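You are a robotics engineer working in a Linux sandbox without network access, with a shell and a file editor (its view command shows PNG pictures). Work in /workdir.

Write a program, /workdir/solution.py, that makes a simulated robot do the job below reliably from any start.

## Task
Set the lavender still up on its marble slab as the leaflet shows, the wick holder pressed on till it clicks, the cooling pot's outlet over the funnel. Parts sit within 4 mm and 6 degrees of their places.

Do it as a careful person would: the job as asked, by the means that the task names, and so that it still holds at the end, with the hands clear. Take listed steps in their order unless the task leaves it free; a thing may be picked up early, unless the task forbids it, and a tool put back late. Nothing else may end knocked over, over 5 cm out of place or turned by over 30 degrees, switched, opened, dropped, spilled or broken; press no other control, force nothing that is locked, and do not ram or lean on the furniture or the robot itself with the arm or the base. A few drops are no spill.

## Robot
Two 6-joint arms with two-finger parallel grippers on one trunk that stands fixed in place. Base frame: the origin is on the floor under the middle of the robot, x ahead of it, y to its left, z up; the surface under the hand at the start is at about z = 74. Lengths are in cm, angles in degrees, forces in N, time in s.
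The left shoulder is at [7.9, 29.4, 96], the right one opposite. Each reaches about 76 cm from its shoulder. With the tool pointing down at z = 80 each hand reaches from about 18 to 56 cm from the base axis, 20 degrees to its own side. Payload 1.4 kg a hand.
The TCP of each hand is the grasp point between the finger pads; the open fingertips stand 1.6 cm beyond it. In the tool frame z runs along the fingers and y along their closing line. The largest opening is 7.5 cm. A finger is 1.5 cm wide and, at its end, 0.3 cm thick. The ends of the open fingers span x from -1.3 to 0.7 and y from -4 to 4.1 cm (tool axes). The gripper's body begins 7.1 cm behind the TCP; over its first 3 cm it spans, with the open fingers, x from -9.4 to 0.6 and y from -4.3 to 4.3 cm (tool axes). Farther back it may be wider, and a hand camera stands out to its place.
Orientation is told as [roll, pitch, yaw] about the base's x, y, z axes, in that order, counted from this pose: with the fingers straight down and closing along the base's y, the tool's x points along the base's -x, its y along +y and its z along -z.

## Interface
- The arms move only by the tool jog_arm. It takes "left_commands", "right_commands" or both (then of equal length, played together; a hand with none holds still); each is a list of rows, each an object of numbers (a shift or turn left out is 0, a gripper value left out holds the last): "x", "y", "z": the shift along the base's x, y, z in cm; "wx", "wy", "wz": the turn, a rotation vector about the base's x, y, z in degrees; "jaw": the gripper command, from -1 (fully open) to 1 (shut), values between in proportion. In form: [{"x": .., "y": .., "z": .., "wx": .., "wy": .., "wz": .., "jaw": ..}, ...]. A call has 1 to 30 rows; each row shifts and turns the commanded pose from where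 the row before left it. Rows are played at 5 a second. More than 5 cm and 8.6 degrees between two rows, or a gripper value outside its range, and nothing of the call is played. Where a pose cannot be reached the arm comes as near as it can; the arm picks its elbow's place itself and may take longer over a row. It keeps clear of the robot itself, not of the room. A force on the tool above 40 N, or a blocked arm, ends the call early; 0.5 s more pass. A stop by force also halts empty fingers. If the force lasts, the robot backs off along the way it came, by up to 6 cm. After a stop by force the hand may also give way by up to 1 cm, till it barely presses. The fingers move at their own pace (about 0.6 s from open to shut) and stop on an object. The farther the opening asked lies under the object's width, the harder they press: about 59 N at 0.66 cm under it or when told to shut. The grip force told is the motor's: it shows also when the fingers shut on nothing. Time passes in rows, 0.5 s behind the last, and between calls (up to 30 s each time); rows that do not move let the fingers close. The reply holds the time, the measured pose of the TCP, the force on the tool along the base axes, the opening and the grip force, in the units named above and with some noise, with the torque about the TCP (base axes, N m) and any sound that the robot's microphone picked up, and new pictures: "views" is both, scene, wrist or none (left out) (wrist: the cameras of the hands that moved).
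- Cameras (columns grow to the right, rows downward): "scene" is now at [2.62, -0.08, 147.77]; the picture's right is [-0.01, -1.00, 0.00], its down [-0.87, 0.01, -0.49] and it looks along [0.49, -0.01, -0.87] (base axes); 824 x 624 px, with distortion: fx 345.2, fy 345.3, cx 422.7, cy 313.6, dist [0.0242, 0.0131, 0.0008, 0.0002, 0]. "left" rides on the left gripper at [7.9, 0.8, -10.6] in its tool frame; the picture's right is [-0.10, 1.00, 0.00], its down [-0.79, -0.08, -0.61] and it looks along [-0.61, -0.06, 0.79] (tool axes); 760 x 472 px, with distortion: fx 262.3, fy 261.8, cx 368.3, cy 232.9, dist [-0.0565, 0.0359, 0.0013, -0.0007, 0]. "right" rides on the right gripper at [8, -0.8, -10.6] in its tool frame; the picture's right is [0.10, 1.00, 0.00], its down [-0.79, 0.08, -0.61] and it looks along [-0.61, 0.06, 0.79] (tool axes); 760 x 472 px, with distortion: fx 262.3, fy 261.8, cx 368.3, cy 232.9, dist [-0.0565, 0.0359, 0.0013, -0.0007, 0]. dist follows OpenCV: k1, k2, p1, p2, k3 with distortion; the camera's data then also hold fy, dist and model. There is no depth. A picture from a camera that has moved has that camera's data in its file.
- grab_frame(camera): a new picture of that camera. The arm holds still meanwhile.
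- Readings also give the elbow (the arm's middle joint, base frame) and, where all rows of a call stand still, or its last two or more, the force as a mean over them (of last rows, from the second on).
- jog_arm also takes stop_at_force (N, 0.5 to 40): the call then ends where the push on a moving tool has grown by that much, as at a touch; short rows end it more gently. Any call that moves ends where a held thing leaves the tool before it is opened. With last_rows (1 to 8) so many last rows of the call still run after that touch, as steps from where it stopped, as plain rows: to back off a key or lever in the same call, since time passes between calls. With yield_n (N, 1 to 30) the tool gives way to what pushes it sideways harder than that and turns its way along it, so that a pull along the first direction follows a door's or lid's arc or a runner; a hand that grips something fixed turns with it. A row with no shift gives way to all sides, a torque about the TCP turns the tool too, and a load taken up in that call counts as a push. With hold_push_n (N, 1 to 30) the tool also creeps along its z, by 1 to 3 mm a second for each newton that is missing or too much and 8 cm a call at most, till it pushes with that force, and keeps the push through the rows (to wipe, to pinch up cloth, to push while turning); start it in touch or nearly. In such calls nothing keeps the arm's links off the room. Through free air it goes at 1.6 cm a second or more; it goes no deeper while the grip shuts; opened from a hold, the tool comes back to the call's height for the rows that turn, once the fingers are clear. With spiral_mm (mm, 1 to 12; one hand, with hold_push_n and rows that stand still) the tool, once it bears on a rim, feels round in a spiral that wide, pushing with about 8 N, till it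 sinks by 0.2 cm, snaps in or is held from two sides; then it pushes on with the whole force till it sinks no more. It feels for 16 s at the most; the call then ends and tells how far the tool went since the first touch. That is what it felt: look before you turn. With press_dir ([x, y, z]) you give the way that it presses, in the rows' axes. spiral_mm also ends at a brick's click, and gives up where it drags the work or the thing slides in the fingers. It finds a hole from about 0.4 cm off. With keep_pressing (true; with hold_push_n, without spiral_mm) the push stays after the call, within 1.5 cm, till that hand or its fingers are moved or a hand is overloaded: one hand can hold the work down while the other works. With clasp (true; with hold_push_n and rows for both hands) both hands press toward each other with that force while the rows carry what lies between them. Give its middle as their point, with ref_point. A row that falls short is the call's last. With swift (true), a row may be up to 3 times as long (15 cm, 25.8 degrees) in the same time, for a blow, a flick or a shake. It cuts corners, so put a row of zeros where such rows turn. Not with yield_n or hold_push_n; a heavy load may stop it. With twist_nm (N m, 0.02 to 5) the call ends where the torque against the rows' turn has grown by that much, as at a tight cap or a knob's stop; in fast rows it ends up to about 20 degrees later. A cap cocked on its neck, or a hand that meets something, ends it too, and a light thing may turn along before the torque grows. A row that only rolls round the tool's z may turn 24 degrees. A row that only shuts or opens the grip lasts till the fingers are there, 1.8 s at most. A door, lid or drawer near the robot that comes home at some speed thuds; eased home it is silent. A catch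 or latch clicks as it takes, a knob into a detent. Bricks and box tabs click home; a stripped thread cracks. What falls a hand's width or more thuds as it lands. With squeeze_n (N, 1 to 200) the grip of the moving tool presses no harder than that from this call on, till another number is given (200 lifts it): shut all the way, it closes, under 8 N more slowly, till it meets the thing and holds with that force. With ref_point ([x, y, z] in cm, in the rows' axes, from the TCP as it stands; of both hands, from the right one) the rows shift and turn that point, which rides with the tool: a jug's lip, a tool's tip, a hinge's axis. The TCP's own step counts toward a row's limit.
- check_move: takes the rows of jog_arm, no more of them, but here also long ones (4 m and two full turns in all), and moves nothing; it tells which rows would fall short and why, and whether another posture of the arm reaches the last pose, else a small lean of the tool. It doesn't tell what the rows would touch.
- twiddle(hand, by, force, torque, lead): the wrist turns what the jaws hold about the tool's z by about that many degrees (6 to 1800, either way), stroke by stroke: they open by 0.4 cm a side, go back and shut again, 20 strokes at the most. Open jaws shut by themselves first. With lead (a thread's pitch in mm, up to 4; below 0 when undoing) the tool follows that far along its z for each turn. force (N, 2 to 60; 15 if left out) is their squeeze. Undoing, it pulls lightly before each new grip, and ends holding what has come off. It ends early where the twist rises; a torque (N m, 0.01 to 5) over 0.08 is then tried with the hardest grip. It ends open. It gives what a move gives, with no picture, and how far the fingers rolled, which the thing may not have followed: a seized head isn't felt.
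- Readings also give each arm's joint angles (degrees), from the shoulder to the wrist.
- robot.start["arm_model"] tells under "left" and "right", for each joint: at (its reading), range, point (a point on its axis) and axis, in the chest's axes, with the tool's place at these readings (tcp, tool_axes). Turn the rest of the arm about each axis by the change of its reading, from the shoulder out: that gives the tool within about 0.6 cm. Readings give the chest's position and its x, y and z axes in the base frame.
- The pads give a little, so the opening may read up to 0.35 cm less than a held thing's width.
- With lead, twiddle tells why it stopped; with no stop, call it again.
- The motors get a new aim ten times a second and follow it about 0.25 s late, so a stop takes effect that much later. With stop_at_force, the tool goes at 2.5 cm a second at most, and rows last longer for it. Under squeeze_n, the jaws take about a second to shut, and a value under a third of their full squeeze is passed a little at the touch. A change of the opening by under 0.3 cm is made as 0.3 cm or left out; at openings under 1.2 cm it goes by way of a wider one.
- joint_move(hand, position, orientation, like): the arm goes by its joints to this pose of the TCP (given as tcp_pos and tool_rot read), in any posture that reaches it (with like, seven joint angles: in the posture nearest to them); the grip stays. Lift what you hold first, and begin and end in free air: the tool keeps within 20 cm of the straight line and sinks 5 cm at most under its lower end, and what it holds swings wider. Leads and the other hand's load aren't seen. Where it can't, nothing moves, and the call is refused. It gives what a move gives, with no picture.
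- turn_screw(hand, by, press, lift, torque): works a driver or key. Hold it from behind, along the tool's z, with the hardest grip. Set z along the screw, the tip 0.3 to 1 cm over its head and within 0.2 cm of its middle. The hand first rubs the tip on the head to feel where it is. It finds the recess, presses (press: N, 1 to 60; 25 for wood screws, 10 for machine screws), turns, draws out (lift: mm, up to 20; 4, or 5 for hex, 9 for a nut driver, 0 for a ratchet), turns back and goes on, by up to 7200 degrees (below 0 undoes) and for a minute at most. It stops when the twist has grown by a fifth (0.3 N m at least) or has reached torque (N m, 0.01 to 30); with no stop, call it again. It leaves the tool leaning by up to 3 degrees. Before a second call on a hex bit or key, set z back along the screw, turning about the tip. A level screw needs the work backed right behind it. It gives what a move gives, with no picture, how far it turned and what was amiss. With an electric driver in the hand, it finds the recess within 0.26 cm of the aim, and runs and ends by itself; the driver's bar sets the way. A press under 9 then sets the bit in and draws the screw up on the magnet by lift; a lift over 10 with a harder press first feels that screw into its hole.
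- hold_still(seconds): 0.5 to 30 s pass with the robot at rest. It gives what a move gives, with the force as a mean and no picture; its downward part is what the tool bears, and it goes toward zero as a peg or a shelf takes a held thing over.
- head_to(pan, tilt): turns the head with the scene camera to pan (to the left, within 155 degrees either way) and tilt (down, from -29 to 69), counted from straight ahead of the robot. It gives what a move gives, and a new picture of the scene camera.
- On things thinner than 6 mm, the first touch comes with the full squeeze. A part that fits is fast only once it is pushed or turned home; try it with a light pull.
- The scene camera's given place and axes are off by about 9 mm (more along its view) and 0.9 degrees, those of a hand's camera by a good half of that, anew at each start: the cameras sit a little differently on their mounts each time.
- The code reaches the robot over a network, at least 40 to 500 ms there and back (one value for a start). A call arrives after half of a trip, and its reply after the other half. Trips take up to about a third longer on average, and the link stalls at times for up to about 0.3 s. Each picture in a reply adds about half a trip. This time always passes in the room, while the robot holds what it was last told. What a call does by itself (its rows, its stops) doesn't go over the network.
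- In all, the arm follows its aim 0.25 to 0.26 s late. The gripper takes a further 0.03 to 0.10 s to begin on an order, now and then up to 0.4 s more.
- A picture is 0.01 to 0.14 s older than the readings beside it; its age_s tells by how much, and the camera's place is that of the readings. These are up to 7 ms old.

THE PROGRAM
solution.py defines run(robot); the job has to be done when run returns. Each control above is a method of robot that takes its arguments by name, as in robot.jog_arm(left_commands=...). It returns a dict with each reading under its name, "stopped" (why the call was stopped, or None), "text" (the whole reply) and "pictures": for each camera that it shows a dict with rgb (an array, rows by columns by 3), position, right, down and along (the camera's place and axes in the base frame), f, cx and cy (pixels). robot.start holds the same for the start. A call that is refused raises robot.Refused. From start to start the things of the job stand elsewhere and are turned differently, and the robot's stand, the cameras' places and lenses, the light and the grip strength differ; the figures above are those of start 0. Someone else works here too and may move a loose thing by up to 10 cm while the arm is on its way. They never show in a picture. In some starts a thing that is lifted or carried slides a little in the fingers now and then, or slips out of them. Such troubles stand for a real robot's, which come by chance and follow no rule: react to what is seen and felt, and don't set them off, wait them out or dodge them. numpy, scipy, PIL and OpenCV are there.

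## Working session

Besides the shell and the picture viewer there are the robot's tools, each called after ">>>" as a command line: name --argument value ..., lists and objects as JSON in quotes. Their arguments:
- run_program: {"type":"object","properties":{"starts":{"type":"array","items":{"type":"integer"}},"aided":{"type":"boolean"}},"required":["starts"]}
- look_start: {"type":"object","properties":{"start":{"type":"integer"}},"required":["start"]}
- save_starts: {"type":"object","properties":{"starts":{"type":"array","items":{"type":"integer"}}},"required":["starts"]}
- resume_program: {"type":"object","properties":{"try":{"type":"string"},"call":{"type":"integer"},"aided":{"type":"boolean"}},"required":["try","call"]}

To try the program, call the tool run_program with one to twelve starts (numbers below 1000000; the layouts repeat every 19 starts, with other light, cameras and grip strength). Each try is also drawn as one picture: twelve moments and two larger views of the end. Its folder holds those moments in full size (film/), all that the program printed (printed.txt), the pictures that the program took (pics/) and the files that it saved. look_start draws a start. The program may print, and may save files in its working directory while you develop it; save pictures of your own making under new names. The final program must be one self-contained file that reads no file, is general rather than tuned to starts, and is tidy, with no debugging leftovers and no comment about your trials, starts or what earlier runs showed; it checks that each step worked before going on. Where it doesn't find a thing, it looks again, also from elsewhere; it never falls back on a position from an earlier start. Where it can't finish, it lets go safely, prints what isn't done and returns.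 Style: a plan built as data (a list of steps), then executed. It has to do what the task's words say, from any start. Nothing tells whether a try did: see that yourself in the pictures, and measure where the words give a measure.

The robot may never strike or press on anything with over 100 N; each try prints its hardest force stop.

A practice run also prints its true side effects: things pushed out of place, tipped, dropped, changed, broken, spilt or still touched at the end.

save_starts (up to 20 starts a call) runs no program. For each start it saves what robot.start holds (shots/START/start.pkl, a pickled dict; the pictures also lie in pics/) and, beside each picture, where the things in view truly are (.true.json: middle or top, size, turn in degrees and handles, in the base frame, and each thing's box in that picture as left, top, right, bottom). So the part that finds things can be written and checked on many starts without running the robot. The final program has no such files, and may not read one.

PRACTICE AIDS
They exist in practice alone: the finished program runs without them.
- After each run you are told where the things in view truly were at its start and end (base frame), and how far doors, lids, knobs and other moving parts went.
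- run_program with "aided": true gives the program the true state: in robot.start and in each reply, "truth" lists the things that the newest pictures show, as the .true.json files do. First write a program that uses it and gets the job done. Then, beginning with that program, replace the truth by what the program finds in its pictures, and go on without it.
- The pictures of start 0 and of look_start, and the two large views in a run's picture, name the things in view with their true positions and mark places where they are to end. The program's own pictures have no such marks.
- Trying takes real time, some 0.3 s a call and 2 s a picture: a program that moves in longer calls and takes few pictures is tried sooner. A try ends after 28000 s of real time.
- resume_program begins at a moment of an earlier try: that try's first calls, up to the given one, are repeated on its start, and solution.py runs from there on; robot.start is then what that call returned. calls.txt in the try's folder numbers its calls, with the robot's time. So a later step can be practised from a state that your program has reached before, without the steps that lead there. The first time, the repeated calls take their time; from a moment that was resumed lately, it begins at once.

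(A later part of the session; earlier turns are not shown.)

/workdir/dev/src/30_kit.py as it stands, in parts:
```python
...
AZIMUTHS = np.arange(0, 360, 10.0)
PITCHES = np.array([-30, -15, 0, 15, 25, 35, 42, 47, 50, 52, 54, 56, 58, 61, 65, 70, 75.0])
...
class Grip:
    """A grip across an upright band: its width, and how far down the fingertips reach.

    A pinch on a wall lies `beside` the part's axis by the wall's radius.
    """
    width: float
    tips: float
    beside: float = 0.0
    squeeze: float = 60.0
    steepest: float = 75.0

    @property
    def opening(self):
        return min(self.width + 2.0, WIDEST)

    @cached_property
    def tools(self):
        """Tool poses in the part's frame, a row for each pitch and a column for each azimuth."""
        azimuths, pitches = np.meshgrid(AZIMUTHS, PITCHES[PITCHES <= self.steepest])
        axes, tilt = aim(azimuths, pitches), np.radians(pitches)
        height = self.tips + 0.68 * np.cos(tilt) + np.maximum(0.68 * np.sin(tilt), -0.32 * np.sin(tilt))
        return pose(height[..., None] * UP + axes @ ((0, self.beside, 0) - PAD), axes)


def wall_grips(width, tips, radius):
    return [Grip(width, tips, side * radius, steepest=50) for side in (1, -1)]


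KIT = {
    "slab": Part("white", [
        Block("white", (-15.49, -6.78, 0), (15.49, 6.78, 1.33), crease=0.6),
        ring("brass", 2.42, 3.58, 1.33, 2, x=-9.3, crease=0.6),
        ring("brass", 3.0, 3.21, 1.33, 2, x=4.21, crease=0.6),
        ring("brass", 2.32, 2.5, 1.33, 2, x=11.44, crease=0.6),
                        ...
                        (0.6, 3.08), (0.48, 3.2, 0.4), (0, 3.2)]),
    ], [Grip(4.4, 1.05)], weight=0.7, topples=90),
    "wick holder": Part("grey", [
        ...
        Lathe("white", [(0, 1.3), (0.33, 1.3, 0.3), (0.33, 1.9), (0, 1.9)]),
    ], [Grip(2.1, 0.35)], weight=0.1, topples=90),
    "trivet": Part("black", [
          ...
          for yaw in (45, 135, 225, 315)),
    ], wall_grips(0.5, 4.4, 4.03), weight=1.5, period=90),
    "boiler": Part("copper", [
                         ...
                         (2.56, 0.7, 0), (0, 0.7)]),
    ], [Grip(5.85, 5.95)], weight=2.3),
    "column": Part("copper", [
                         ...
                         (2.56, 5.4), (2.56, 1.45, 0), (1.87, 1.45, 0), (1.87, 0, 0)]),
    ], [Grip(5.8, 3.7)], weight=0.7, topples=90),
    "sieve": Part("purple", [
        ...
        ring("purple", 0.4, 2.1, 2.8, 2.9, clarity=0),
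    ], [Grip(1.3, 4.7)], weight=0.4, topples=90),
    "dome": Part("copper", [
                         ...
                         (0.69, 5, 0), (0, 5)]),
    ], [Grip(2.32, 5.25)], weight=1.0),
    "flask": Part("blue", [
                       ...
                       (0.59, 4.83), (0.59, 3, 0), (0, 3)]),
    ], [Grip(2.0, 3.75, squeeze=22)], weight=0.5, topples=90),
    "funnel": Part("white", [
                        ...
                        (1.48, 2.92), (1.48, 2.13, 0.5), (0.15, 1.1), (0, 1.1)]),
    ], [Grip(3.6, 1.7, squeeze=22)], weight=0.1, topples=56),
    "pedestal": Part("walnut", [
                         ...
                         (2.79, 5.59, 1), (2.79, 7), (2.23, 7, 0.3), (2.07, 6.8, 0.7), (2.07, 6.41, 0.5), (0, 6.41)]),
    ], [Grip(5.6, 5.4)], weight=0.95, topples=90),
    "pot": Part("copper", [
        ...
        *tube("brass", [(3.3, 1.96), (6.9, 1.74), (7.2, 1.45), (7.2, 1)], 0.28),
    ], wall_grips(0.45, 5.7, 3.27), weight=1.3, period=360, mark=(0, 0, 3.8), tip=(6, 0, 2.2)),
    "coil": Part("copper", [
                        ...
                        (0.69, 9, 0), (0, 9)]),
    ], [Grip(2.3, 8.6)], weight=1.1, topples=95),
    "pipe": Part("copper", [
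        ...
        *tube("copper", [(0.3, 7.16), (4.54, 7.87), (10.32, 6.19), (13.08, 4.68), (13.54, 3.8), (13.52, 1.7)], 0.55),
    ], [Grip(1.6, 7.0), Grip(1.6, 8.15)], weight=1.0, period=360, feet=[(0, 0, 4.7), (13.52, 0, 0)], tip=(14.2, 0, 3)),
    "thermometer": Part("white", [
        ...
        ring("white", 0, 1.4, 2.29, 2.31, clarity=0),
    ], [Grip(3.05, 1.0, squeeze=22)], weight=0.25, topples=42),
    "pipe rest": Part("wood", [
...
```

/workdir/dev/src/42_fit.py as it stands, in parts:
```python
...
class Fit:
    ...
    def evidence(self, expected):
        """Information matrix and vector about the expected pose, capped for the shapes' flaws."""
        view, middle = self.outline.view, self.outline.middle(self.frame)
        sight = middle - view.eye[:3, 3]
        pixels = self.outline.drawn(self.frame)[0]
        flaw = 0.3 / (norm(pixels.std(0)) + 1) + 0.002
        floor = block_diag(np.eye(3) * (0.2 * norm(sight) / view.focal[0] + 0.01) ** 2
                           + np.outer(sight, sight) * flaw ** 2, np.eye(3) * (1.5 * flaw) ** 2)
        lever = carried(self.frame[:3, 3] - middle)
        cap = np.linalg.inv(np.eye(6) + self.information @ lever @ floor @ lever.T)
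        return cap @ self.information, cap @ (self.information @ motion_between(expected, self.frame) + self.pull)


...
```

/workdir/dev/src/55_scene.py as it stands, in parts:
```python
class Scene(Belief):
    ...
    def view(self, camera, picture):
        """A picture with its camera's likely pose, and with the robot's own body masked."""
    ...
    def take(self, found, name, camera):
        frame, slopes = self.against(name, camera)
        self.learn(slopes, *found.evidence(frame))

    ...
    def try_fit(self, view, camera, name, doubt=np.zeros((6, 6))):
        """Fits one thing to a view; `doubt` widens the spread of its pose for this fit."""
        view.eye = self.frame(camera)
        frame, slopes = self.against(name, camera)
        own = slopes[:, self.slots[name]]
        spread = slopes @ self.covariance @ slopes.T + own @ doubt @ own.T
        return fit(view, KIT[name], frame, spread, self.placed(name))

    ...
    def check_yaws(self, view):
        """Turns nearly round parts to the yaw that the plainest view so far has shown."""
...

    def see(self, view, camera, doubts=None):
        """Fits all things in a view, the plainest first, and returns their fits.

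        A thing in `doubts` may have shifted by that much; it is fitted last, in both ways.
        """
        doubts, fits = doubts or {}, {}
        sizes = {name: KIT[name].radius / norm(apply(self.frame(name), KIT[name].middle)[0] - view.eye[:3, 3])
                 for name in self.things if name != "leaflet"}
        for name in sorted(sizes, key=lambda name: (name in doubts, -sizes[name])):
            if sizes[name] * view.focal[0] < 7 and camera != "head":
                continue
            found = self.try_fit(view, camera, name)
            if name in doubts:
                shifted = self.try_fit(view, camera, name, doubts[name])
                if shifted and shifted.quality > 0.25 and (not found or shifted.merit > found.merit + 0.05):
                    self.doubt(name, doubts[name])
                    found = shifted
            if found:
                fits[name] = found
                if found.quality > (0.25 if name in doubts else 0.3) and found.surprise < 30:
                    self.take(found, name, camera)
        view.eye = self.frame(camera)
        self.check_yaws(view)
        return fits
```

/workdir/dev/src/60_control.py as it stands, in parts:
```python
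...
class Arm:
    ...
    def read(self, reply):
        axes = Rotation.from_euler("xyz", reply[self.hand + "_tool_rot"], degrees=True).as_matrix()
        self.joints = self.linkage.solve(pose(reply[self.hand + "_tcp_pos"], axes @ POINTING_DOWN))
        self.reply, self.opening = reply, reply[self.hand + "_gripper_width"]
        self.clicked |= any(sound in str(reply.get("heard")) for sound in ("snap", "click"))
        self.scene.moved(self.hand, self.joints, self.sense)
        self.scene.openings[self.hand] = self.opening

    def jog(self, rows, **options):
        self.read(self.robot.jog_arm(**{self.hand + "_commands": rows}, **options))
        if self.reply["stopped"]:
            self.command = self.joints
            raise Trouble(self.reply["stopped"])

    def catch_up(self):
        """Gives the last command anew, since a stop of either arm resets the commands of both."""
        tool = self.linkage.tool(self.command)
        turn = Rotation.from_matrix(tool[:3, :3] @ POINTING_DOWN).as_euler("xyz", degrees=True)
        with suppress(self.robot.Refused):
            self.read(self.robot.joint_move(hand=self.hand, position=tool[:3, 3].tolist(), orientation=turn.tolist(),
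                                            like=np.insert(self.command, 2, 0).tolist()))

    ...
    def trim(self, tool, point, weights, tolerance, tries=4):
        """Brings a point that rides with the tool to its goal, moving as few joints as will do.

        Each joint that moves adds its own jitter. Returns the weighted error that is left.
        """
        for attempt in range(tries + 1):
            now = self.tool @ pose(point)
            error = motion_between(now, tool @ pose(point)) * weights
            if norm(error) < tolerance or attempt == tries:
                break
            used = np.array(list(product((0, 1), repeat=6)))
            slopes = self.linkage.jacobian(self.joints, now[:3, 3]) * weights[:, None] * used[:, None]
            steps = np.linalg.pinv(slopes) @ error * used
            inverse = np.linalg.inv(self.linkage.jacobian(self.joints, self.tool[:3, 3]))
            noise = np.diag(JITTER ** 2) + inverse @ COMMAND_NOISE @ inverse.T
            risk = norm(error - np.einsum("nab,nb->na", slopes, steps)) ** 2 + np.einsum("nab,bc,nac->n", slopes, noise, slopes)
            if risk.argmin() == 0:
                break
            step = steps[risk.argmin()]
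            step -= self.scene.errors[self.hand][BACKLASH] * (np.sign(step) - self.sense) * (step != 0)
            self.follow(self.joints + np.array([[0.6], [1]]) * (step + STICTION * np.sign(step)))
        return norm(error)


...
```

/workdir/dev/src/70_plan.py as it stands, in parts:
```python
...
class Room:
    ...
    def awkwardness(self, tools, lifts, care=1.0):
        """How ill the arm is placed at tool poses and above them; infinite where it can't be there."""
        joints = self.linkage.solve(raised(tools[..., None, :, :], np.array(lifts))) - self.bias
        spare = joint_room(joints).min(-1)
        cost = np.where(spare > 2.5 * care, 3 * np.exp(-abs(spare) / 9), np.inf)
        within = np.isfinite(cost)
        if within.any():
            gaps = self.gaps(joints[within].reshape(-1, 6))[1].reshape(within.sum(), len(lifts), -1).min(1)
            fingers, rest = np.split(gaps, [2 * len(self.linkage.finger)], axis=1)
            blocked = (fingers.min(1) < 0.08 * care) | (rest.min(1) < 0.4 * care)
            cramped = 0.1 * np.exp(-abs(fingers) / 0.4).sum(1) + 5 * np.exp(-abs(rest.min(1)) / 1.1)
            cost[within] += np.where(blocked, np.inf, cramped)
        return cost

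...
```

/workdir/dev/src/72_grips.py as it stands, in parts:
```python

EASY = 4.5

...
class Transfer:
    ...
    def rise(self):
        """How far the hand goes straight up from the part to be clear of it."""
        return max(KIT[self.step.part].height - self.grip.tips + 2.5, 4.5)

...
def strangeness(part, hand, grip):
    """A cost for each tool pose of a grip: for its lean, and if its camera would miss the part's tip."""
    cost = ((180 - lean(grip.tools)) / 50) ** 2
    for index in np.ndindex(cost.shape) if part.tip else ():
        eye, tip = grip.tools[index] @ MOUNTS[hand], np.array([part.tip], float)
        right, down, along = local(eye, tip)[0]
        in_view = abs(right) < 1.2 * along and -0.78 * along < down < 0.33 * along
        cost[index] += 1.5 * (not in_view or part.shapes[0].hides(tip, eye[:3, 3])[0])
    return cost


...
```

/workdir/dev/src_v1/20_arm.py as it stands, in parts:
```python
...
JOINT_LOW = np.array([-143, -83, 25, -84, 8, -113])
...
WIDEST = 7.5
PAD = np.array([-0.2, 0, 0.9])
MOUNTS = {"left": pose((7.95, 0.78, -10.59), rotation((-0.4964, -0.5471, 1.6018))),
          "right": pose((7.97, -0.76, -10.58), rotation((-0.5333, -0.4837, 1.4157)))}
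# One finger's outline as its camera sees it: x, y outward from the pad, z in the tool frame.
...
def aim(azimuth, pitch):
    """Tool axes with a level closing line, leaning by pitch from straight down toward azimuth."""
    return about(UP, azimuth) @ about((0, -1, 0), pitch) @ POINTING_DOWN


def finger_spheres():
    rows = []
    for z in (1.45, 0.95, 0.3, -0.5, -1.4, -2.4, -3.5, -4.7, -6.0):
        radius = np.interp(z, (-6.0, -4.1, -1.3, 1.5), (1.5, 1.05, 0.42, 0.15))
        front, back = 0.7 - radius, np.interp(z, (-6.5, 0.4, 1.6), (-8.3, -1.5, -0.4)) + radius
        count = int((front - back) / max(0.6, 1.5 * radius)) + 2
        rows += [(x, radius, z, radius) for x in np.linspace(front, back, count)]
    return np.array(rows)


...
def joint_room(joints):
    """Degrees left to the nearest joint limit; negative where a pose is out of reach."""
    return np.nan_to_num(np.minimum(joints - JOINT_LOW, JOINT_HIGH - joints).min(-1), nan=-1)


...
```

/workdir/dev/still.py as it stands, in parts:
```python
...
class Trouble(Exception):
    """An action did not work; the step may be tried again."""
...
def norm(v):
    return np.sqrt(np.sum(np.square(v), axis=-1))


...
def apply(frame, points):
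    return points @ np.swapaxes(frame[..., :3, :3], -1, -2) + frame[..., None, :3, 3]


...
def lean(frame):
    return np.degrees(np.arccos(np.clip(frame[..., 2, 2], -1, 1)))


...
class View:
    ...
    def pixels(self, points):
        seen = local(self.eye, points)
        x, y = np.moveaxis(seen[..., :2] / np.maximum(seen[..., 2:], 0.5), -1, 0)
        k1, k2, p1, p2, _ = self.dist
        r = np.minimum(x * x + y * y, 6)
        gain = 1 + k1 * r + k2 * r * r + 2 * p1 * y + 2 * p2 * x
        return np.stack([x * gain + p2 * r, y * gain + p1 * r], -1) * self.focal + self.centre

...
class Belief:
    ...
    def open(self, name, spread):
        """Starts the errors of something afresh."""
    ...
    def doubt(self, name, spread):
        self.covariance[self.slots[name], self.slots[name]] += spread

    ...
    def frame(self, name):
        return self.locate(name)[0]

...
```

```bash
cd /workdir/dev && cp -r src src_v2 && python - <<'EOF'
import re
def sub(f,a,b,n=1):
    s=open('src/'+f).read(); assert s.count(a)>=1,(f,a); assert n==0 or s.count(a)==n,(f,a,s.count(a)); open('src/'+f,'w').write(s.replace(a,b))
# fingertips
sub('20_arm.py',"PAD = np.array([-0.2, 0, 0.9])\n","PAD = np.array([-0.2, 0, 0.9])\nFINGERTIP = np.array([(0.7, 0, 1.85), (-0.55, 0, 1.85)])\n")
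sub('20_arm.py',"""    for z in (1.45, 0.95, 0.3, -0.5, -1.4, -2.4, -3.5, -4.7, -6.0):
        radius = np.interp(z, (-6.0, -4.1, -1.3, 1.5), (1.5, 1.05, 0.42, 0.15))""","""    for z in (1.65, 1.05, 0.3, -0.5, -1.4, -2.4, -3.5, -4.7, -6.0):
        radius = np.interp(z, (-6.0, -4.1, -1.3, 1.5), (1.5, 1.05, 0.42, 0.17))""")
sub('30_kit.py',"""        azimuths, pitches = np.meshgrid(AZIMUTHS, PITCHES[PITCHES <= self.steepest])
        axes, tilt = aim(azimuths, pitches), np.radians(pitches)
        height = self.tips + 0.68 * np.cos(tilt) + np.maximum(0.68 * np.sin(tilt), -0.32 * np.sin(tilt))
""","""        axes = aim(*np.meshgrid(AZIMUTHS, PITCHES[PITCHES <= self.steepest]))
        height = self.tips - (axes[..., 2, :] @ (FINGERTIP - PAD).T).min(-1)
""")
sub('30_kit.py',"""    A pinch on a wall lies `beside` the part's axis by the wall's radius.
""","""    A pinch on a wall lies `beside` the part's axis by the wall's radius. A `meagre` grip
    catches only the top of the band and is used where no other can be reached.
""")
sub('30_kit.py',"    steepest: float = 75.0\n","    steepest: float = 75.0\n    meagre: bool = False\n")
for a,b in [("[Grip(4.4, 1.05)]","[Grip(4.4, 1.0), Grip(4.4, 1.3, meagre=True)]"),("[Grip(2.1, 0.35)]","[Grip(2.1, 0.2), Grip(2.1, 0.55, meagre=True)]"),("wall_grips(0.5, 4.4, 4.03)","wall_grips(0.5, 4.1, 4.03)"),
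  ("Grip(5.85, 5.95)","Grip(5.85, 5.8)"),("Grip(5.8, 3.7)","Grip(5.8, 3.4)"),("Grip(1.3, 4.7)","Grip(1.3, 4.4)"),("Grip(2.32, 5.25)","Grip(2.32, 5.1)"),
  ("Grip(2.0, 3.75, squeeze=22)","Grip(2.0, 3.55, squeeze=22)"),("[Grip(3.6, 1.7, squeeze=22)]","[Grip(3.6, 1.4, squeeze=22), Grip(3.6, 2.0, squeeze=22, meagre=True)]"),("Grip(5.6, 5.4)","Grip(5.6, 5.1)"),
  ("wall_grips(0.45, 5.7, 3.27)","wall_grips(0.45, 5.4, 3.27)"),("Grip(2.3, 8.6)","Grip(2.3, 8.35)"),("[Grip(1.6, 7.0), Grip(1.6, 8.15)]","[Grip(1.6, 6.7), Grip(1.6, 7.95)]"),
  ("[Grip(3.05, 1.0, squeeze=22)]","[Grip(3.05, 0.7, squeeze=22), Grip(3.05, 1.45, squeeze=22, meagre=True)]")]: sub('30_kit.py',a,b)
sub('72_grips.py',"    cost = ((180 - lean(grip.tools)) / 50) ** 2\n","    cost = ((180 - lean(grip.tools)) / 50) ** 2 + 2.0 * grip.meagre\n")
sub('72_grips.py',"EASY = 4.5","EASY = 3.2")
sub('72_grips.py',"self.grip.tips + 2.5, 4.5)","self.grip.tips + 2.2, 4.5)")
sub('70_plan.py',"""        spare = joint_room(joints).min(-1)
        cost = np.where(spare > 2.5 * care, 3 * np.exp(-abs(spare) / 9), np.inf)
""","""        spare, bend = joint_room(joints).min(-1), joints[..., 2].min(-1) - JOINT_LOW[2]
        cost = np.where(spare > 2.5 * care, 3 * np.exp(-abs(spare) / 9) + 4 * np.exp(-abs(bend) / 14), np.inf)
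""")
# control
sub('60_control.py',"""            raise Trouble(self.reply["stopped"])
""","""            raise Trouble(self.reply["stopped"])
        if "out of reach" in self.reply["text"]:
            reply = self.reply
            self.catch_up()
            self.reply = reply
""")
sub('60_control.py','''"""Gives the last command anew, since a stop of either arm resets the commands of both."""''','''"""Gives the last command anew: a row that falls short changes it, and so does a stop of either arm."""''')
sub('60_control.py',"""            if risk.argmin() == 0:
""","""            risk += (0.012 * norm(steps) ** 2) ** 2
            if risk.argmin() == 0:
""")
# scene
s=open('src/55_scene.py').read(); i=s.index('    def see(self, view, camera, doubts=None):')
s=s[:i]+'''    def see(self, view, camera, main=None, mishap=None):
        """Fits all things in a view, the plainest first and the `main` one last, and returns their fits.

        A mishap may have upset the main thing within that spread; this is believed only if it fits far better.
        """
        fits = {}
        sizes = {name: KIT[name].radius / norm(apply(self.frame(name), KIT[name].middle)[0] - view.eye[:3, 3])
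                 for name in self.things if name != "leaflet"}
        for name in sorted(sizes, key=lambda name: (name == main, -sizes[name])):
            if sizes[name] * view.focal[0] < 7 and camera != "head":
                continue
            found = self.try_fit(view, camera, name)
            if found and name == main and mishap is not None:
                upset = self.try_fit(view, camera, name, mishap)
                if upset and upset.quality > max(1.6 * found.quality, 0.25):
                    self.doubt(name, mishap)
                    found = upset
            if found:
                fits[name] = found
                if found.quality > (0.22 if name == main else 0.3) and found.surprise < 30:
                    self.take(found, name, camera)
        view.eye = self.frame(camera)
        self.check_yaws(view)
        return fits
'''
open('src/55_scene.py','w').write(s)
sub('42_fit.py',"""        flaw = 0.3 / (norm(pixels.std(0)) + 1) + 0.002
""","""        flaw = (0.3 / (norm(pixels.std(0)) + 1) + 0.002) * max(0.5 / self.quality, 1) ** 2
""")
EOF
grep -n "def ways_to_rest" -A12 src/45_find.py; sed -n 1,60p lay.py; cat kitfit.py | head -50
```

```text
63:def ways_to_rest(name, fallen):
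64-    """The poses in which a part may rest on the table, each with the yaws to try."""
65-    part = KIT[name]
66-    if name == "leaflet":
67-        yield part.resting(), range(-120, -59, 12)
68-    else:
69-        yield part.resting(), range(0, part.period or 1, 20 if name in LARGE else part.period // 3 or 1)
70-    if fallen and part.topples:
71-        yield part.resting(part.topples), range(0, 360, 24)
72-
73-
74-def turned_right(view, name, frame):
75-    """A part's pose turned to where its spout or posts stand out from the table, and how plainly."""
import pickle,json,glob,numpy as np
NAMES={'marble slab':'slab','spirit burner':'burner','iron trivet':'trivet','copper boiler':'boiler','copper column':'column','lavender sieve':'sieve','onion dome':'dome','scent flask':'flask','little funnel':'funnel','walnut pedestal':'pedestal','cooling pot':'pot','cooling coil':'coil','swan neck pipe':'pipe','still thermometer':'thermometer','wick holder':'wick holder','pipe holder':'pipe rest','leaflet':'leaflet'}
def gather():
    L={}
    for s in range(19):
        T={}
        for f in glob.glob(f'/workdir/shots/{s}/pics/*.true.json'):
            j=json.load(open(f))
            for t in (j if isinstance(j,list) else j['things']): T[NAMES[t['name']]]=t
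        for f in glob.glob(f'/workdir/runs/008_start{s+19}/log.pkl'):
            for t in pickle.load(open(f,'rb'))[0].values(): T[NAMES[t['name']]]=t
        L[s]=T
    return L
if __name__=='__main__':
    L=gather()
    for s,T in L.items(): print(s,[n for n in NAMES.values() if n not in T], T.get('leaflet',{}).get('centre'),T.get('leaflet',{}).get('yaw'),T.get('leaflet',{}).get('size'))
    print(L[0]['pot'])
import os,re,sys,pickle,numpy as np,cv2
import still as S
from still import *
from lay import NAMES
from vis0 import save
np.set_printoptions(precision=2,suppress=True,linewidth=170)
TOK=re.compile(r'\b([rza])(\d+\.\d+)')
class Spec:
    def __init__(s,name,text):
        s.name=name; s.text=text; s.keys=list(dict.fromkeys(m.group(0) for m in TOK.finditer(text))); s.x0=np.array([float(k[1:]) for k in s.keys]); s.x=s.x0.copy()
        s.code=compile(TOK.sub(lambda m:f'X[{s.keys.index(m.group(0))}]',text),'k','eval'); s.update()
    def shapes(s,x): return eval(s.code,dict(vars(S),X=x))
    def update(s): s.part=Part("",s.shapes(s.x)); s.pert=[s.shapes(s.x+1e-6*e) for e in np.eye(len(s.x))]
    def out(s): return s.name+': '+TOK.sub(lambda m:m.group(1)+'%.3f'%s.x[s.keys.index(m.group(0))],s.text)
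def load(path): return {l.split(':')[0]:Spec(l.split(':')[0],l.split(':',1)[1].strip()) for l in open(path) if l.strip()}
def truth_frame(n,t):
    c=np.array(t['centre']); yaw=t['yaw']; z=t['foot_top_z'][0]
    if n=='pot': c=c-1.93*about(UP,yaw)[:,0]
    if n=='pipe': c=c-6.75*about(UP,yaw)[:,0]
    if n=='pipe rest': c=c-6.75*about(UP,yaw)[:,0]+2.5*about(UP,yaw)[:,1]
    return standing((c[0],c[1],z if n=='pipe' else 74.0),yaw)
def raw(shapes,eye,gap):
    return np.vstack([apply(s.frame,s.edges(local(s.frame,eye),gap)[:,:3]) for s in shapes])
def overlay(v,part,F,others=(),n=420,dots=True):
    c=apply(F,part.middle)[0]; half=part.radius*.95+.5
    C=v.eye[:3,3]; z=unit(c-C); x=unit(np.cross(z,UP)); y=np.cross(z,x); g=np.linspace(-half,half,n); P=c+g[None,:,None]*x+g[:,None,None]*y
    im=cv2.remap(v.rgb,*v.pixels(P).astype(np.float32).transpose(2,0,1),cv2.INTER_CUBIC); im=(255*np.clip(im/max(np.percentile(im,98),100),0,1)**.7).astype('uint8')
    if dots:
        o=Outline(v,part,F,others); X=apply(F,o.rows[:,:3])-C; X=X*(norm(c-C)/(X@z))[:,None]
        for a,b in zip(X@x,X@y): cv2.circle(im,(int((a+half)/2/half*(n-1)*16),int((b+half)/2/half*(n-1)*16)),18,(0,255,0),-1,cv2.LINE_AA,4)
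    return im
def views():
    V=[]
    for tagw,f in ((0.6,'v9.pkl'),(7.5,'v5.pkl')):
        for s,h,pic,Tc,T,tag in pickle.load(open(f,'rb')): V.append((s,h,pic,Tc,{NAMES[k]:truth_frame(NAMES[k],t) for k,t in T.items() if k in NAMES},NAMES.get(tag,tag),tagw))
    return V
def make(e,eye=None):
    v=View(e[2]); v.eye=e[3] if eye is None else eye; v.mask_fingers(v.eye@np.linalg.inv(MOUNTS[e[1]]),e[6]); v.free=cv2.erode(v.free,np.ones((5,5),np.uint8)); return v
```

```bash
cd /workdir/dev && ls -la . src && wc -l src/*.py && cat build.sh
```

```text
.:
total 276708
drwxr-xr-x 6 agent agent      4096 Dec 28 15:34 .
drwxr-xr-x 7 agent agent      4096 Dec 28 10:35 ..
drwxr-xr-x 2 agent agent      4096 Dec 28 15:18 __pycache__
-rw-r--r-- 1 agent agent       909 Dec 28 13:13 acc.py
-rwxr-xr-x 1 agent agent        53 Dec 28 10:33 build.sh
-rw-r--r-- 1 agent agent      4516 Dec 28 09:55 bund.py
-rw-r--r-- 1 agent agent    106234 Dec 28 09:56 cal1.pkl
-rw-r--r-- 1 agent agent       196 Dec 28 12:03 cmd.pkl
-rw-r--r-- 1 agent agent      1159 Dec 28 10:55 dp.pkl
-rw-r--r-- 1 agent agent      4820 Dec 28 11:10 eh.pkl
-rw-r--r-- 1 agent agent      1449 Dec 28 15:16 exp1.py
-rw-r--r-- 1 agent agent     43300 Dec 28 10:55 ey.pkl
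-rw-r--r-- 1 agent agent     43233 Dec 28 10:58 ey2.pkl
-rw-r--r-- 1 agent agent      7366 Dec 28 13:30 fake.py
-rw-r--r-- 1 agent agent      1897 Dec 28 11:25 feas.py
-rw-r--r-- 1 agent agent      3542 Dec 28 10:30 fing.py
-rw-r--r-- 1 agent agent      1809 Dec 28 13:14 fr.py
-rw-r--r-- 1 agent agent      2856 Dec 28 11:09 heads.py
-rw-r--r-- 1 agent agent       988 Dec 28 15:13 held.py
-rw-r--r-- 1 agent agent      4253 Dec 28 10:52 kb.py
-rw-r--r-- 1 agent agent    487477 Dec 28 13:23 kb2.pkl
-rw-r--r-- 1 agent agent      4626 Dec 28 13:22 kb2.py
-rw-r--r-- 1 agent agent       825 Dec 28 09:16 kin0.py
-rw-r--r-- 1 agent agent      2742 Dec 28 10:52 kit0.txt
-rw-r--r-- 1 agent agent      3090 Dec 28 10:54 kit1.txt
-rw-r--r-- 1 agent agent      3000 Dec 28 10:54 kit2.txt
-rw-r--r-- 1 agent agent      3000 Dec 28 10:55 kit3.txt
-rw-r--r-- 1 agent agent      2501 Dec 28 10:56 kit4.txt
-rw-r--r-- 1 agent agent      2681 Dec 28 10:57 kit5.txt
-rw-r--r-- 1 agent agent      1096 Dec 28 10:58 kit6.txt
-rw-r--r-- 1 agent agent      1208 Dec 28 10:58 kit7.txt
-rw-r--r-- 1 agent agent      3140 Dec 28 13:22 kit8.txt
-rw-r--r-- 1 agent agent      3470 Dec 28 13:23 kit9.txt
-rw-r--r-- 1 agent agent      2481 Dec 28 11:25 kitfit.py
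-rw-r--r-- 1 agent agent      2776 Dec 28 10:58 kp.py
-rw-r--r-- 1 agent agent      1124 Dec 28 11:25 lay.py
-rw-r--r-- 1 agent agent      3404 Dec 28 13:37 leaf.pkl
-rw-r--r-- 1 agent agent      2510 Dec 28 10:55 lens.py
-rw-r--r-- 1 agent agent      2860 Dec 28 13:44 lg.py
-rw-r--r-- 1 agent agent      2202 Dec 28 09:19 lib0.py
-rw-r--r-- 1 agent agent      2983 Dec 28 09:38 lib1.py
-rw-r--r-- 1 agent agent      2309 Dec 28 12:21 logger.py
-rw-r--r-- 1 agent agent    358848 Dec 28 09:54 mask_0_left.npy
-rw-r--r-- 1 agent agent    358848 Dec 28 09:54 mask_0_right.npy
-rw-r--r-- 1 agent agent    358848 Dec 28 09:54 mask_10_left.npy
-rw-r--r-- 1 agent agent    358848 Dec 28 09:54 mask_10_right.npy
-rw-r--r-- 1 agent agent    358848 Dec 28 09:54 mask_3_left.npy
-rw-r--r-- 1 agent agent    358848 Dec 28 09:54 mask_3_right.npy
-rw-r--r-- 1 agent agent       762 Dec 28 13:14 miss.py
-rw-r--r-- 1 agent agent      1106 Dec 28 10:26 mk5.py
-rw-r--r-- 1 agent agent       728 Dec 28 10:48 mk9.py
-rw-r--r-- 1 agent agent       452 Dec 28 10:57 ov.py
-rw-r--r-- 1 agent agent       891 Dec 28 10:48 side.py
-rw-r--r-- 1 agent agent     14152 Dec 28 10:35 sideplan.pkl
-rw-r--r-- 1 agent agent      3123 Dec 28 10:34 sideplan.py
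drwxr-xr-x 2 agent agent      4096 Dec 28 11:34 src
drwxr-xr-x 2 agent agent      4096 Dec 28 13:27 src_v1
drwxr-xr-x 2 agent agent      4096 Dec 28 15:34 src_v2
-rw-r--r-- 1 agent agent      1439 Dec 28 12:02 stiff.py
-rw-r--r-- 1 agent agent     97797 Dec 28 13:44 still.py
-rw-r--r-- 1 agent agent      1308 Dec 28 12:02 sv.py
-rw-r--r-- 1 agent agent       660 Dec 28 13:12 sz.py
-rw-r--r-- 1 agent agent      1204 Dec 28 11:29 t.py
-rw-r--r-- 1 agent agent       618 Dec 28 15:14 t10.py
-rw-r--r-- 1 agent agent       958 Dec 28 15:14 t11.py
-rw-r--r-- 1 agent agent       651 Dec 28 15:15 t12.py
-rw-r--r-- 1 agent agent       478 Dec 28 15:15 t13.py
-rw-r--r-- 1 agent agent     83286 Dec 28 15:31 t14.pkl
-rw-r--r-- 1 agent agent      1308 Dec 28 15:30 t14.py
-rw-r--r-- 1 agent agent      2249 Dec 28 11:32 t2.py
-rw-r--r-- 1 agent agent       602 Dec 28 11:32 t3.py
-rw-r--r-- 1 agent agent       412 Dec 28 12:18 t4.py
-rw-r--r-- 1 agent agent       879 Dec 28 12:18 t5.py
-rw-r--r-- 1 agent agent       782 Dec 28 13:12 t6.py
-rw-r--r-- 1 agent agent       439 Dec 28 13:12 t7.py
-rw-r--r-- 1 agent agent       638 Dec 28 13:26 t8.py
-rw-r--r-- 1 agent agent      1027 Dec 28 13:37 t9.py
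-rw-r--r-- 1 agent agent       809 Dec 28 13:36 top.py
-rw-r--r-- 1 agent agent       933 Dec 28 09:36 v1.py
-rw-r--r-- 1 agent agent 204605764 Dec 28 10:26 v5.pkl
-rw-r--r-- 1 agent agent  75382519 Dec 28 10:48 v9.pkl
-rw-r--r-- 1 agent agent      9321 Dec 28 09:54 vis0.py

src:
total 132
drwxr-xr-x 2 agent agent  4096 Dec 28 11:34 .
drwxr-xr-x 6 agent agent  4096 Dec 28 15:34 ..
-rw-r--r-- 1 agent agent 12509 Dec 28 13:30 10_geometry.py
-rw-r--r-- 1 agent agent  6398 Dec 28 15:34 20_arm.py
-rw-r--r-- 1 agent agent  8282 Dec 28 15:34 30_kit.py
-rw-r--r-- 1 agent agent 12067 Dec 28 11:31 40_sight.py
-rw-r--r-- 1 agent agent  4491 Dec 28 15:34 42_fit.py
-rw-r--r-- 1 agent agent  6692 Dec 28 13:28 45_find.py
-rw-r--r-- 1 agent agent  6585 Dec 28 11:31 50_belief.py
-rw-r--r-- 1 agent agent  5346 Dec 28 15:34 55_scene.py
-rw-r--r-- 1 agent agent  8934 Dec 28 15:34 60_control.py
-rw-r--r-- 1 agent agent  5241 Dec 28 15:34 70_plan.py
-rw-r--r-- 1 agent agent  5469 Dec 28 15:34 72_grips.py
-rw-r--r-- 1 agent agent 16348 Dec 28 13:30 80_job.py
  289 src/10_geometry.py
  117 src/20_arm.py
  164 src/30_kit.py
  221 src/40_sight.py
   88 src/42_fit.py
  133 src/45_find.py
  131 src/50_belief.py
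  116 src/55_scene.py
  168 src/60_control.py
   95 src/70_plan.py
  122 src/72_grips.py
  348 src/80_job.py
 1992 total
#!/bin/bash
cd /workdir/dev; cat src/*.py > still.py
```

```bash
cd /workdir/dev && cat src/80_job.py
```

```text
# ------------------------------------------------------------------------------------ the job

# Tool poses from which the left hand surveys its side of the table: x, y, z, azimuth, pitch.
VANTAGES = [(38, 26, 101, -20, 10), (49, 40, 97, 35, 30), (43, 6, 99, -55, 35), (33, 22, 95, 25, -10)]
# The spaces that the arms keep out of as long as the slab or the leaflet has not been seen.
UNSEEN = {"slab": Part("table", [Block("table", (26, -60, TABLE), (90, 60, TABLE + 13))]),
          "leaflet": Part("table", [Block("table", (60, -45, TABLE), (90, 45, TABLE + 30))])}
# How far from the middle of its seat a part is lowered, try after try.
SEEKING = [(0, 0, 0), (0, 0, 0), (0.25, 0, 0), (-0.25, 0, 0), (0, 0.25, 0), (0, -0.25, 0)]
SHOVED = spreads((1.0, 1.0, 0), 0)
SETTLED = spreads(0.3, (5, 5, 2))
PATIENCE = 8


class Job:
    """Works through the plan with both arms, one at a time."""

    def __init__(self, robot):
        self.robot, self.scene, self.random = robot, Scene(), np.random.default_rng(0)
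        self.arms = {hand: Arm(robot, self.scene, hand) for hand in SIDES}
        self.done, self.fallen, self.transfer = [], set(), None

    # Moving about.

    def held(self, arm):
        return next((name for name in self.scene.things if self.scene.carriers[name] == arm.hand), None)

    def room(self, arm, opening):
        held = self.held(arm)
        load = apply(self.scene.frames[held], KIT[held].skin) if held else np.zeros((0, 3))
        things = self.scene.placed(held) + [(UNSEEN[name], np.eye(4)) for name in self.scene.missing if name in UNSEEN]
        return Room(self.scene, arm.hand, things, opening, load, self.arms[OTHER[arm.hand]].joints)

    def go(self, arm, posture, opening=None, look=False):
        """Takes an arm, with what it holds, to a posture along a free route."""
        if not self.held(arm):
            arm.catch_up()
        route = self.room(arm, max(arm.opening, opening or 0)).route(arm.joints, posture, self.random)
        arm.travel(*route, opening=opening, look=look)

    def park(self, arm):
        if abs(arm.joints - PARKED[arm.hand]).max() > 4:
            self.go(arm, PARKED[arm.hand])

    # Looking.

    def is_gone(self, name, found):
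        """Whether a thing that ought to be in plain view is not there."""
        return found.outline.share > 0.6 and found.quality < 0.15 and self.scene.presence(name, found) < 0.2

    def lose(self, name):
        """Forgets where a part is; it will be looked for, standing or lying."""
        self.fallen.add(name)
        for each in ("pipe", "pipe rest") if name in ("pipe", "pipe rest") else (name,):
            if each == name or not (self.scene.carriers[each] or each in self.built):
                self.scene.lose(each)

    @property
    def built(self):
        return {name for step in self.done for name in (step.part, step.onto)}

    def study(self, arm, name, doubt):
        """Learns from the picture that came with the arm's last move; returns the named part's fit."""
        camera = arm.hand + " camera"
        fits = self.scene.see(self.scene.view(camera, arm.reply["pictures"][arm.hand]), camera, {name: doubt})
        for other in fits.keys() - self.built - {name}:
            if self.is_gone(other, fits[other]):
                self.lose(other)
        return fits.get(name)

    def sight(self, arm, name, doubt):
        """Studies the last picture, which has to show the named part unless that is hidden."""
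        found = self.study(arm, name, doubt)
        if name not in self.scene.things or found and self.scene.presence(name, found) < 0.38:
            self.lose(name)
            raise Trouble(f"the {name} is not where it should be")

    def watch(self, arm, tilt=2.5):
        """Studies the last picture for how the held part lies in the fingers."""
        name, step = self.held(arm), self.transfer.step
        if not self.grips(arm):
            raise Trouble(f"the {name} has slipped out")
        self.scene.doubt(name, self.scene.slip(name, 0.02, 0.025, 0.5, 0.3))
        self.study(arm, name, self.scene.slip(name, 0.5, (0.2, 0.1, 0.2), 9, tilt))
        if step.onto in self.scene.missing:
            raise Trouble(f"the {step.onto} has been moved")

    def search(self, camera, picture):
        """Looks all over a picture for the missing parts."""
        scene, view = self.scene, self.scene.view(camera, picture)
        if scene.missing:
            known = {name: scene.frame(name) for name in scene.things}
            for name, frame in survey(view, scene.missing, known, self.fallen).items():
                scene.add(name, frame)
        return scene.see(view, camera)

    def search_from_head(self):
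        for arm in self.arms.values():
            self.park(arm)
        picture = self.robot.head_to(pan=0, tilt=57)["pictures"]["scene"]
        if "head" not in self.scene.frames:
            self.scene.put("head", View(picture).eye, spreads((0.7, 0.7, 0.9), 0.7))
        return self.search("head", picture)

    def tour(self, arm):
        """Takes a hand to each of its free vantages, and yields the pictures that it takes there."""
        side = SIDES[arm.hand]
        self.park(self.arms[OTHER[arm.hand]])
        for x, y, z, azimuth, pitch in VANTAGES:
            with suppress(Trouble):
                posture = arm.posture(pose((x, y * side, z), aim(float(azimuth * side), float(pitch))))
                if self.room(arm, WIDEST).gaps(posture[None])[1].min() > TRAVEL_GAP:
                    self.go(arm, posture, WIDEST, look=True)
                    yield arm.reply["pictures"][arm.hand]

    def find(self, needed):
        """Looks for the missing parts with the head, and then for the needed ones with the hands."""
        def lacking():
            return needed & {*self.scene.missing, *(name for name, plain in self.scene.unsure.items() if plain < 0.12)}

        if set(self.scene.missing) - {"leaflet"}:
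            self.search_from_head()
        for arm in self.arms.values():
            pictures = self.tour(arm)
            while lacking() and (picture := next(pictures, None)):
                self.search(arm.hand + " camera", picture)
        for name in needed.intersection(self.scene.missing):
            raise Trouble(f"the {name} is nowhere to be seen")

    def get_to_know(self):
        """Finds the parts, and the errors of each arm from how the table looks to its camera."""
        for arm in self.arms.values():
            self.scene.see_fingers(arm.hand, self.robot.start["pictures"][arm.hand])
        self.search_from_head()
        for arm in self.arms.values():
            for picture in self.tour(arm):
                self.scene.see_fingers(arm.hand, picture)
                self.search(arm.hand + " camera", picture)

    # Taking and giving.

    def grips(self, arm):
        return arm.opening > self.transfer.grip.width / 2.5

    def pick(self, arm):
        """Lines the open hand up with the part by sight, grips it and lifts it."""
        transfer, scene = self.transfer, self.scene
        name, grip = transfer.step.part, transfer.grip
        part, planned = KIT[name], scene.frame(name)

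        def tool(lift):
            return raised(scene.frame(name) @ transfer.tool, lift)

        self.park(self.arms[OTHER[arm.hand]])
        self.go(arm, arm.posture(tool(transfer.rise)), grip.opening, look=True)
        self.sight(arm, name, SHOVED)
        if norm(apply(scene.frame(name), part.skin) - apply(planned, part.skin)).max() > 1.2:
            raise Trouble(f"the {name} stands elsewhere than it seemed")
        arm.glide(tool(transfer.rise - 1), tool(0.7), look=True)
        self.sight(arm, name, SHOVED / 10)
        arm.glide(tool(0), stride=0.5)
        arm.trim(tool(0), PAD, np.array([1, 1.2, 0.8, 3, 3, 3]), 0.17, tries=3)
        arm.set_opening(0, squeeze_n=grip.squeeze)
        if not (self.grips(arm) and -0.5 < arm.opening - grip.width < 0.35):
            self.lose(name)
            raise Trouble(f"the fingers did not close on the {name} as they should")
        scene.hand_over(name, arm.hand)
        scene.unsure.pop(name, None)
        scene.doubt(name, scene.slip(name, 0, (0.05, 0.15, 0.05), 1, 1.5))
        arm.bear(part.weight, apply(scene.frames[name], part.middle)[0], doubt=0.25)
        arm.glide(raised(arm.tool, 1.2), raised(arm.tool, transfer.rise), look=True)
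        self.watch(arm, tilt=6)

    def carry(self, arm):
        """Takes the held part to above its seat; if it has shifted in the fingers on the way, plans anew."""
        step = self.transfer.step
        for _ in range(3):
            landing = Landing(arm, self.transfer)
            if np.isinf(landing.cost):
                raise Trouble(f"the {step.part} hangs so that it can't be put in its place")
            planned = landing.tool(0)
            self.go(arm, arm.posture(landing.tool(step.approach)), look=True)
            self.watch(arm)
            if norm(motion_between(planned, landing.tool(0)) * (1, 1, 1, 15, 15, 15)) < 1.3:
                break
        return landing

    def lower(self, arm, landing):
        """Lines the held part up just above its seat and lowers it; tells whether it went in."""
        step = landing.step
        arm.glide(landing.tool(step.approach - 0.7), landing.tool(step.depth + 0.6), look=True)
        arm.bear(arm.load, arm.load_point)
        self.watch(arm)
        landing.trim(step.depth + 0.35, 0.11, 4)
        for lift in np.arange(step.depth - 0.9, 0.8, -2.0):
            arm.glide(landing.tool(lift), stride=0.5)
            if landing.height > lift + 0.5:
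                return False
            landing.trim(lift, 0.15, 2)
        arm.glide(landing.tool(0), stride=0.5, look=True)
        self.watch(arm)
        if step.clicks:
            return self.press(arm, landing)
        if landing.height > 0.15:
            arm.glide(landing.tool(-0.2), stride=0.5)
        return landing.height < np.clip(0.45 * step.depth, 0.28, 0.6)

    def press(self, arm, landing):
        """Presses the held part down, ever harder, till it clicks; then takes the push back."""
        resting, home, load = arm.joints, raised(arm.tool, -landing.height), arm.load
        with suppress(Trouble):
            for force in (8, 13, 17, 21, 25, 29, 33, 37):
                if not arm.clicked:
                    arm.push(resting, force, self.scene.frames[landing.name][:3, 3])
        arm.bear(load)
        arm.follow(np.array([arm.posture(home) if arm.clicked else resting] * 2))
        return arm.clicked

    def place(self, arm):
        """Puts the held part into its seat, lets it go and looks at it."""
        landing = self.carry(arm)
        for aside in SEEKING:
            landing.aside = aside
            if self.lower(arm, landing):
                break
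            arm.glide(raised(arm.tool, landing.step.approach - 0.7 - landing.height))
        else:
            raise Trouble(f"the {landing.name} does not go into its seat")
        self.release(arm)
        self.sight(arm, landing.name, SETTLED)

    def release(self, arm):
        """Lets the held part rest in its seat, opens and draws the hand up."""
        scene, step = self.scene, self.transfer.step
        scene.hand_over(step.part, None)
        scene.doubt(step.part, spreads((0.1, 0.1, 0.15), (2, 2, 0.5 * bool(KIT[step.part].period))))
        goal = seat(scene, step)
        yaw, play = heading((goal if step.also else scene.frame(step.part))[:3, 0]), 0.15 if step.onto else 5
        scene.tie(step.part, step.onto, standing(goal[:3, 3], yaw),
                  spreads((play, play, 0.05), (0.5, 0.5, 0.7 if step.also else 10)))
        if arm.load > 0.5:
            arm.push(arm.joints, 0, arm.load_point)
        arm.bear(0)
        arm.set_opening(self.transfer.grip.opening)
        arm.glide(raised(arm.tool, self.transfer.rise), look=True)

    # Mishaps.

    def withdraw(self, arm):
        """Opens an empty hand, or one that can't help letting go, and lifts it as far as it easily goes."""
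        if self.held(arm):
            self.lose(self.held(arm))
        arm.bear(0)
        arm.set_opening(max(arm.opening, self.transfer.grip.opening))
        lifts = [raised(arm.tool, lift) for lift in (11, 8, 5, 3, 1.5)]
        for tool in islice((tool for tool in lifts if joint_room(self.scene.posture(arm.hand, tool)) > 2), 1):
            arm.glide(tool)

    def set_down(self, arm):
        """Puts the held part on a free place, from where it can be gripped anew."""
        stops = islice(stopovers(self.scene, self.held(arm), self.random), 30)
        landings = [Landing(arm, replace(self.transfer, step=stop)) for stop in stops]
        if not landings:
            raise Trouble(f"there is no room for the {self.held(arm)}")
        self.transfer = min(landings, key=lambda landing: landing.cost).transfer
        arm.glide(raised(arm.tool, 1.5))
        self.place(arm)

    def recover(self):
        """Leaves the working hand empty and in free air."""
        arm = self.arms[self.transfer.hand]
        if not (self.held(arm) and self.grips(arm)):
            self.withdraw(arm)
        elif self.transfer.step.clicks and arm.clicked:
            self.release(arm)
        else:
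            self.set_down(arm)
        self.transfer = None

    def leave(self):
        """Puts down what is still held, if need be just where it is, and takes the hands away."""
        with suppress(Trouble):
            if self.transfer:
                self.recover()
        for arm in self.arms.values():
            with suppress(Trouble):
                if self.held(arm):
                    gap = apply(self.scene.frame(self.held(arm)), KIT[self.held(arm)].skin)[:, 2].min() - TABLE
                    with suppress(Trouble):
                        arm.jog([{"z": -gap / 20}] * 20, stop_at_force=15)
                    arm.catch_up()
                    self.withdraw(arm)
                self.park(arm)

    # The plan.

    def is_done(self, step):
        """Whether a part has clicked home or, for the others, sits upright in the middle of its seat."""
        if step.clicks:
            return any(arm.clicked for arm in self.arms.values())
        if {step.part, step.onto} - set(self.scene.things) or self.scene.carriers[step.part]:
            return False
        frame, goal, part = self.scene.frame(step.part), seat(self.scene, step), KIT[step.part]
        turn = wrapped(heading(frame[:3, 0]) - heading(goal[:3, 0]), part.period or 1)
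        off = apply(frame, part.feet) - apply(goal, part.feet)
        return norm(off[:, :2]).max() < 0.38 and abs(off[:, 2]).max() < 0.35 and max(lean(frame), abs(turn)) < 4.5

    def carry_out(self, step):
        """Does one step of the plan, going on from wherever a mishap leaves its part."""
        for arm in self.arms.values():
            arm.clicked = False
        for _ in range(PATIENCE):
            try:
                if self.transfer:
                    self.recover()
                if not self.is_done(step):
                    self.find({step.part, step.onto})
                    self.transfer = next_transfer(self.scene, step, self.random)
                    self.pick(self.arms[self.transfer.hand])
                    self.place(self.arms[self.transfer.hand])
                    self.transfer = None
                if self.is_done(step):
                    self.done.append(step)
                    return
            except Trouble as trouble:
                print(f"Trouble with the {step.part}: {trouble}.")
        raise Trouble(f"the {step.part} does not get to its place")

    def inspect(self):
        """Takes a last look at the whole still, and strikes off the steps whose parts are gone."""
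        fits = self.search_from_head()
        self.done = [step for step in self.done if not (step.part in fits and self.is_gone(step.part, fits[step.part]))]


def run(robot):
    job = Job(robot)
    try:
        job.get_to_know()
        for step in PLAN:
            job.carry_out(step)
        job.inspect()
    except (Trouble, robot.Refused, np.linalg.LinAlgError) as trouble:
        print(f"Stopped: {trouble}.")
        job.leave()
    undone = [f"{step.part} onto {step.onto}" for step in PLAN if step not in job.done]
    print("Not done: " + ", ".join(undone) + "." if undone else "The still is set up.")
```

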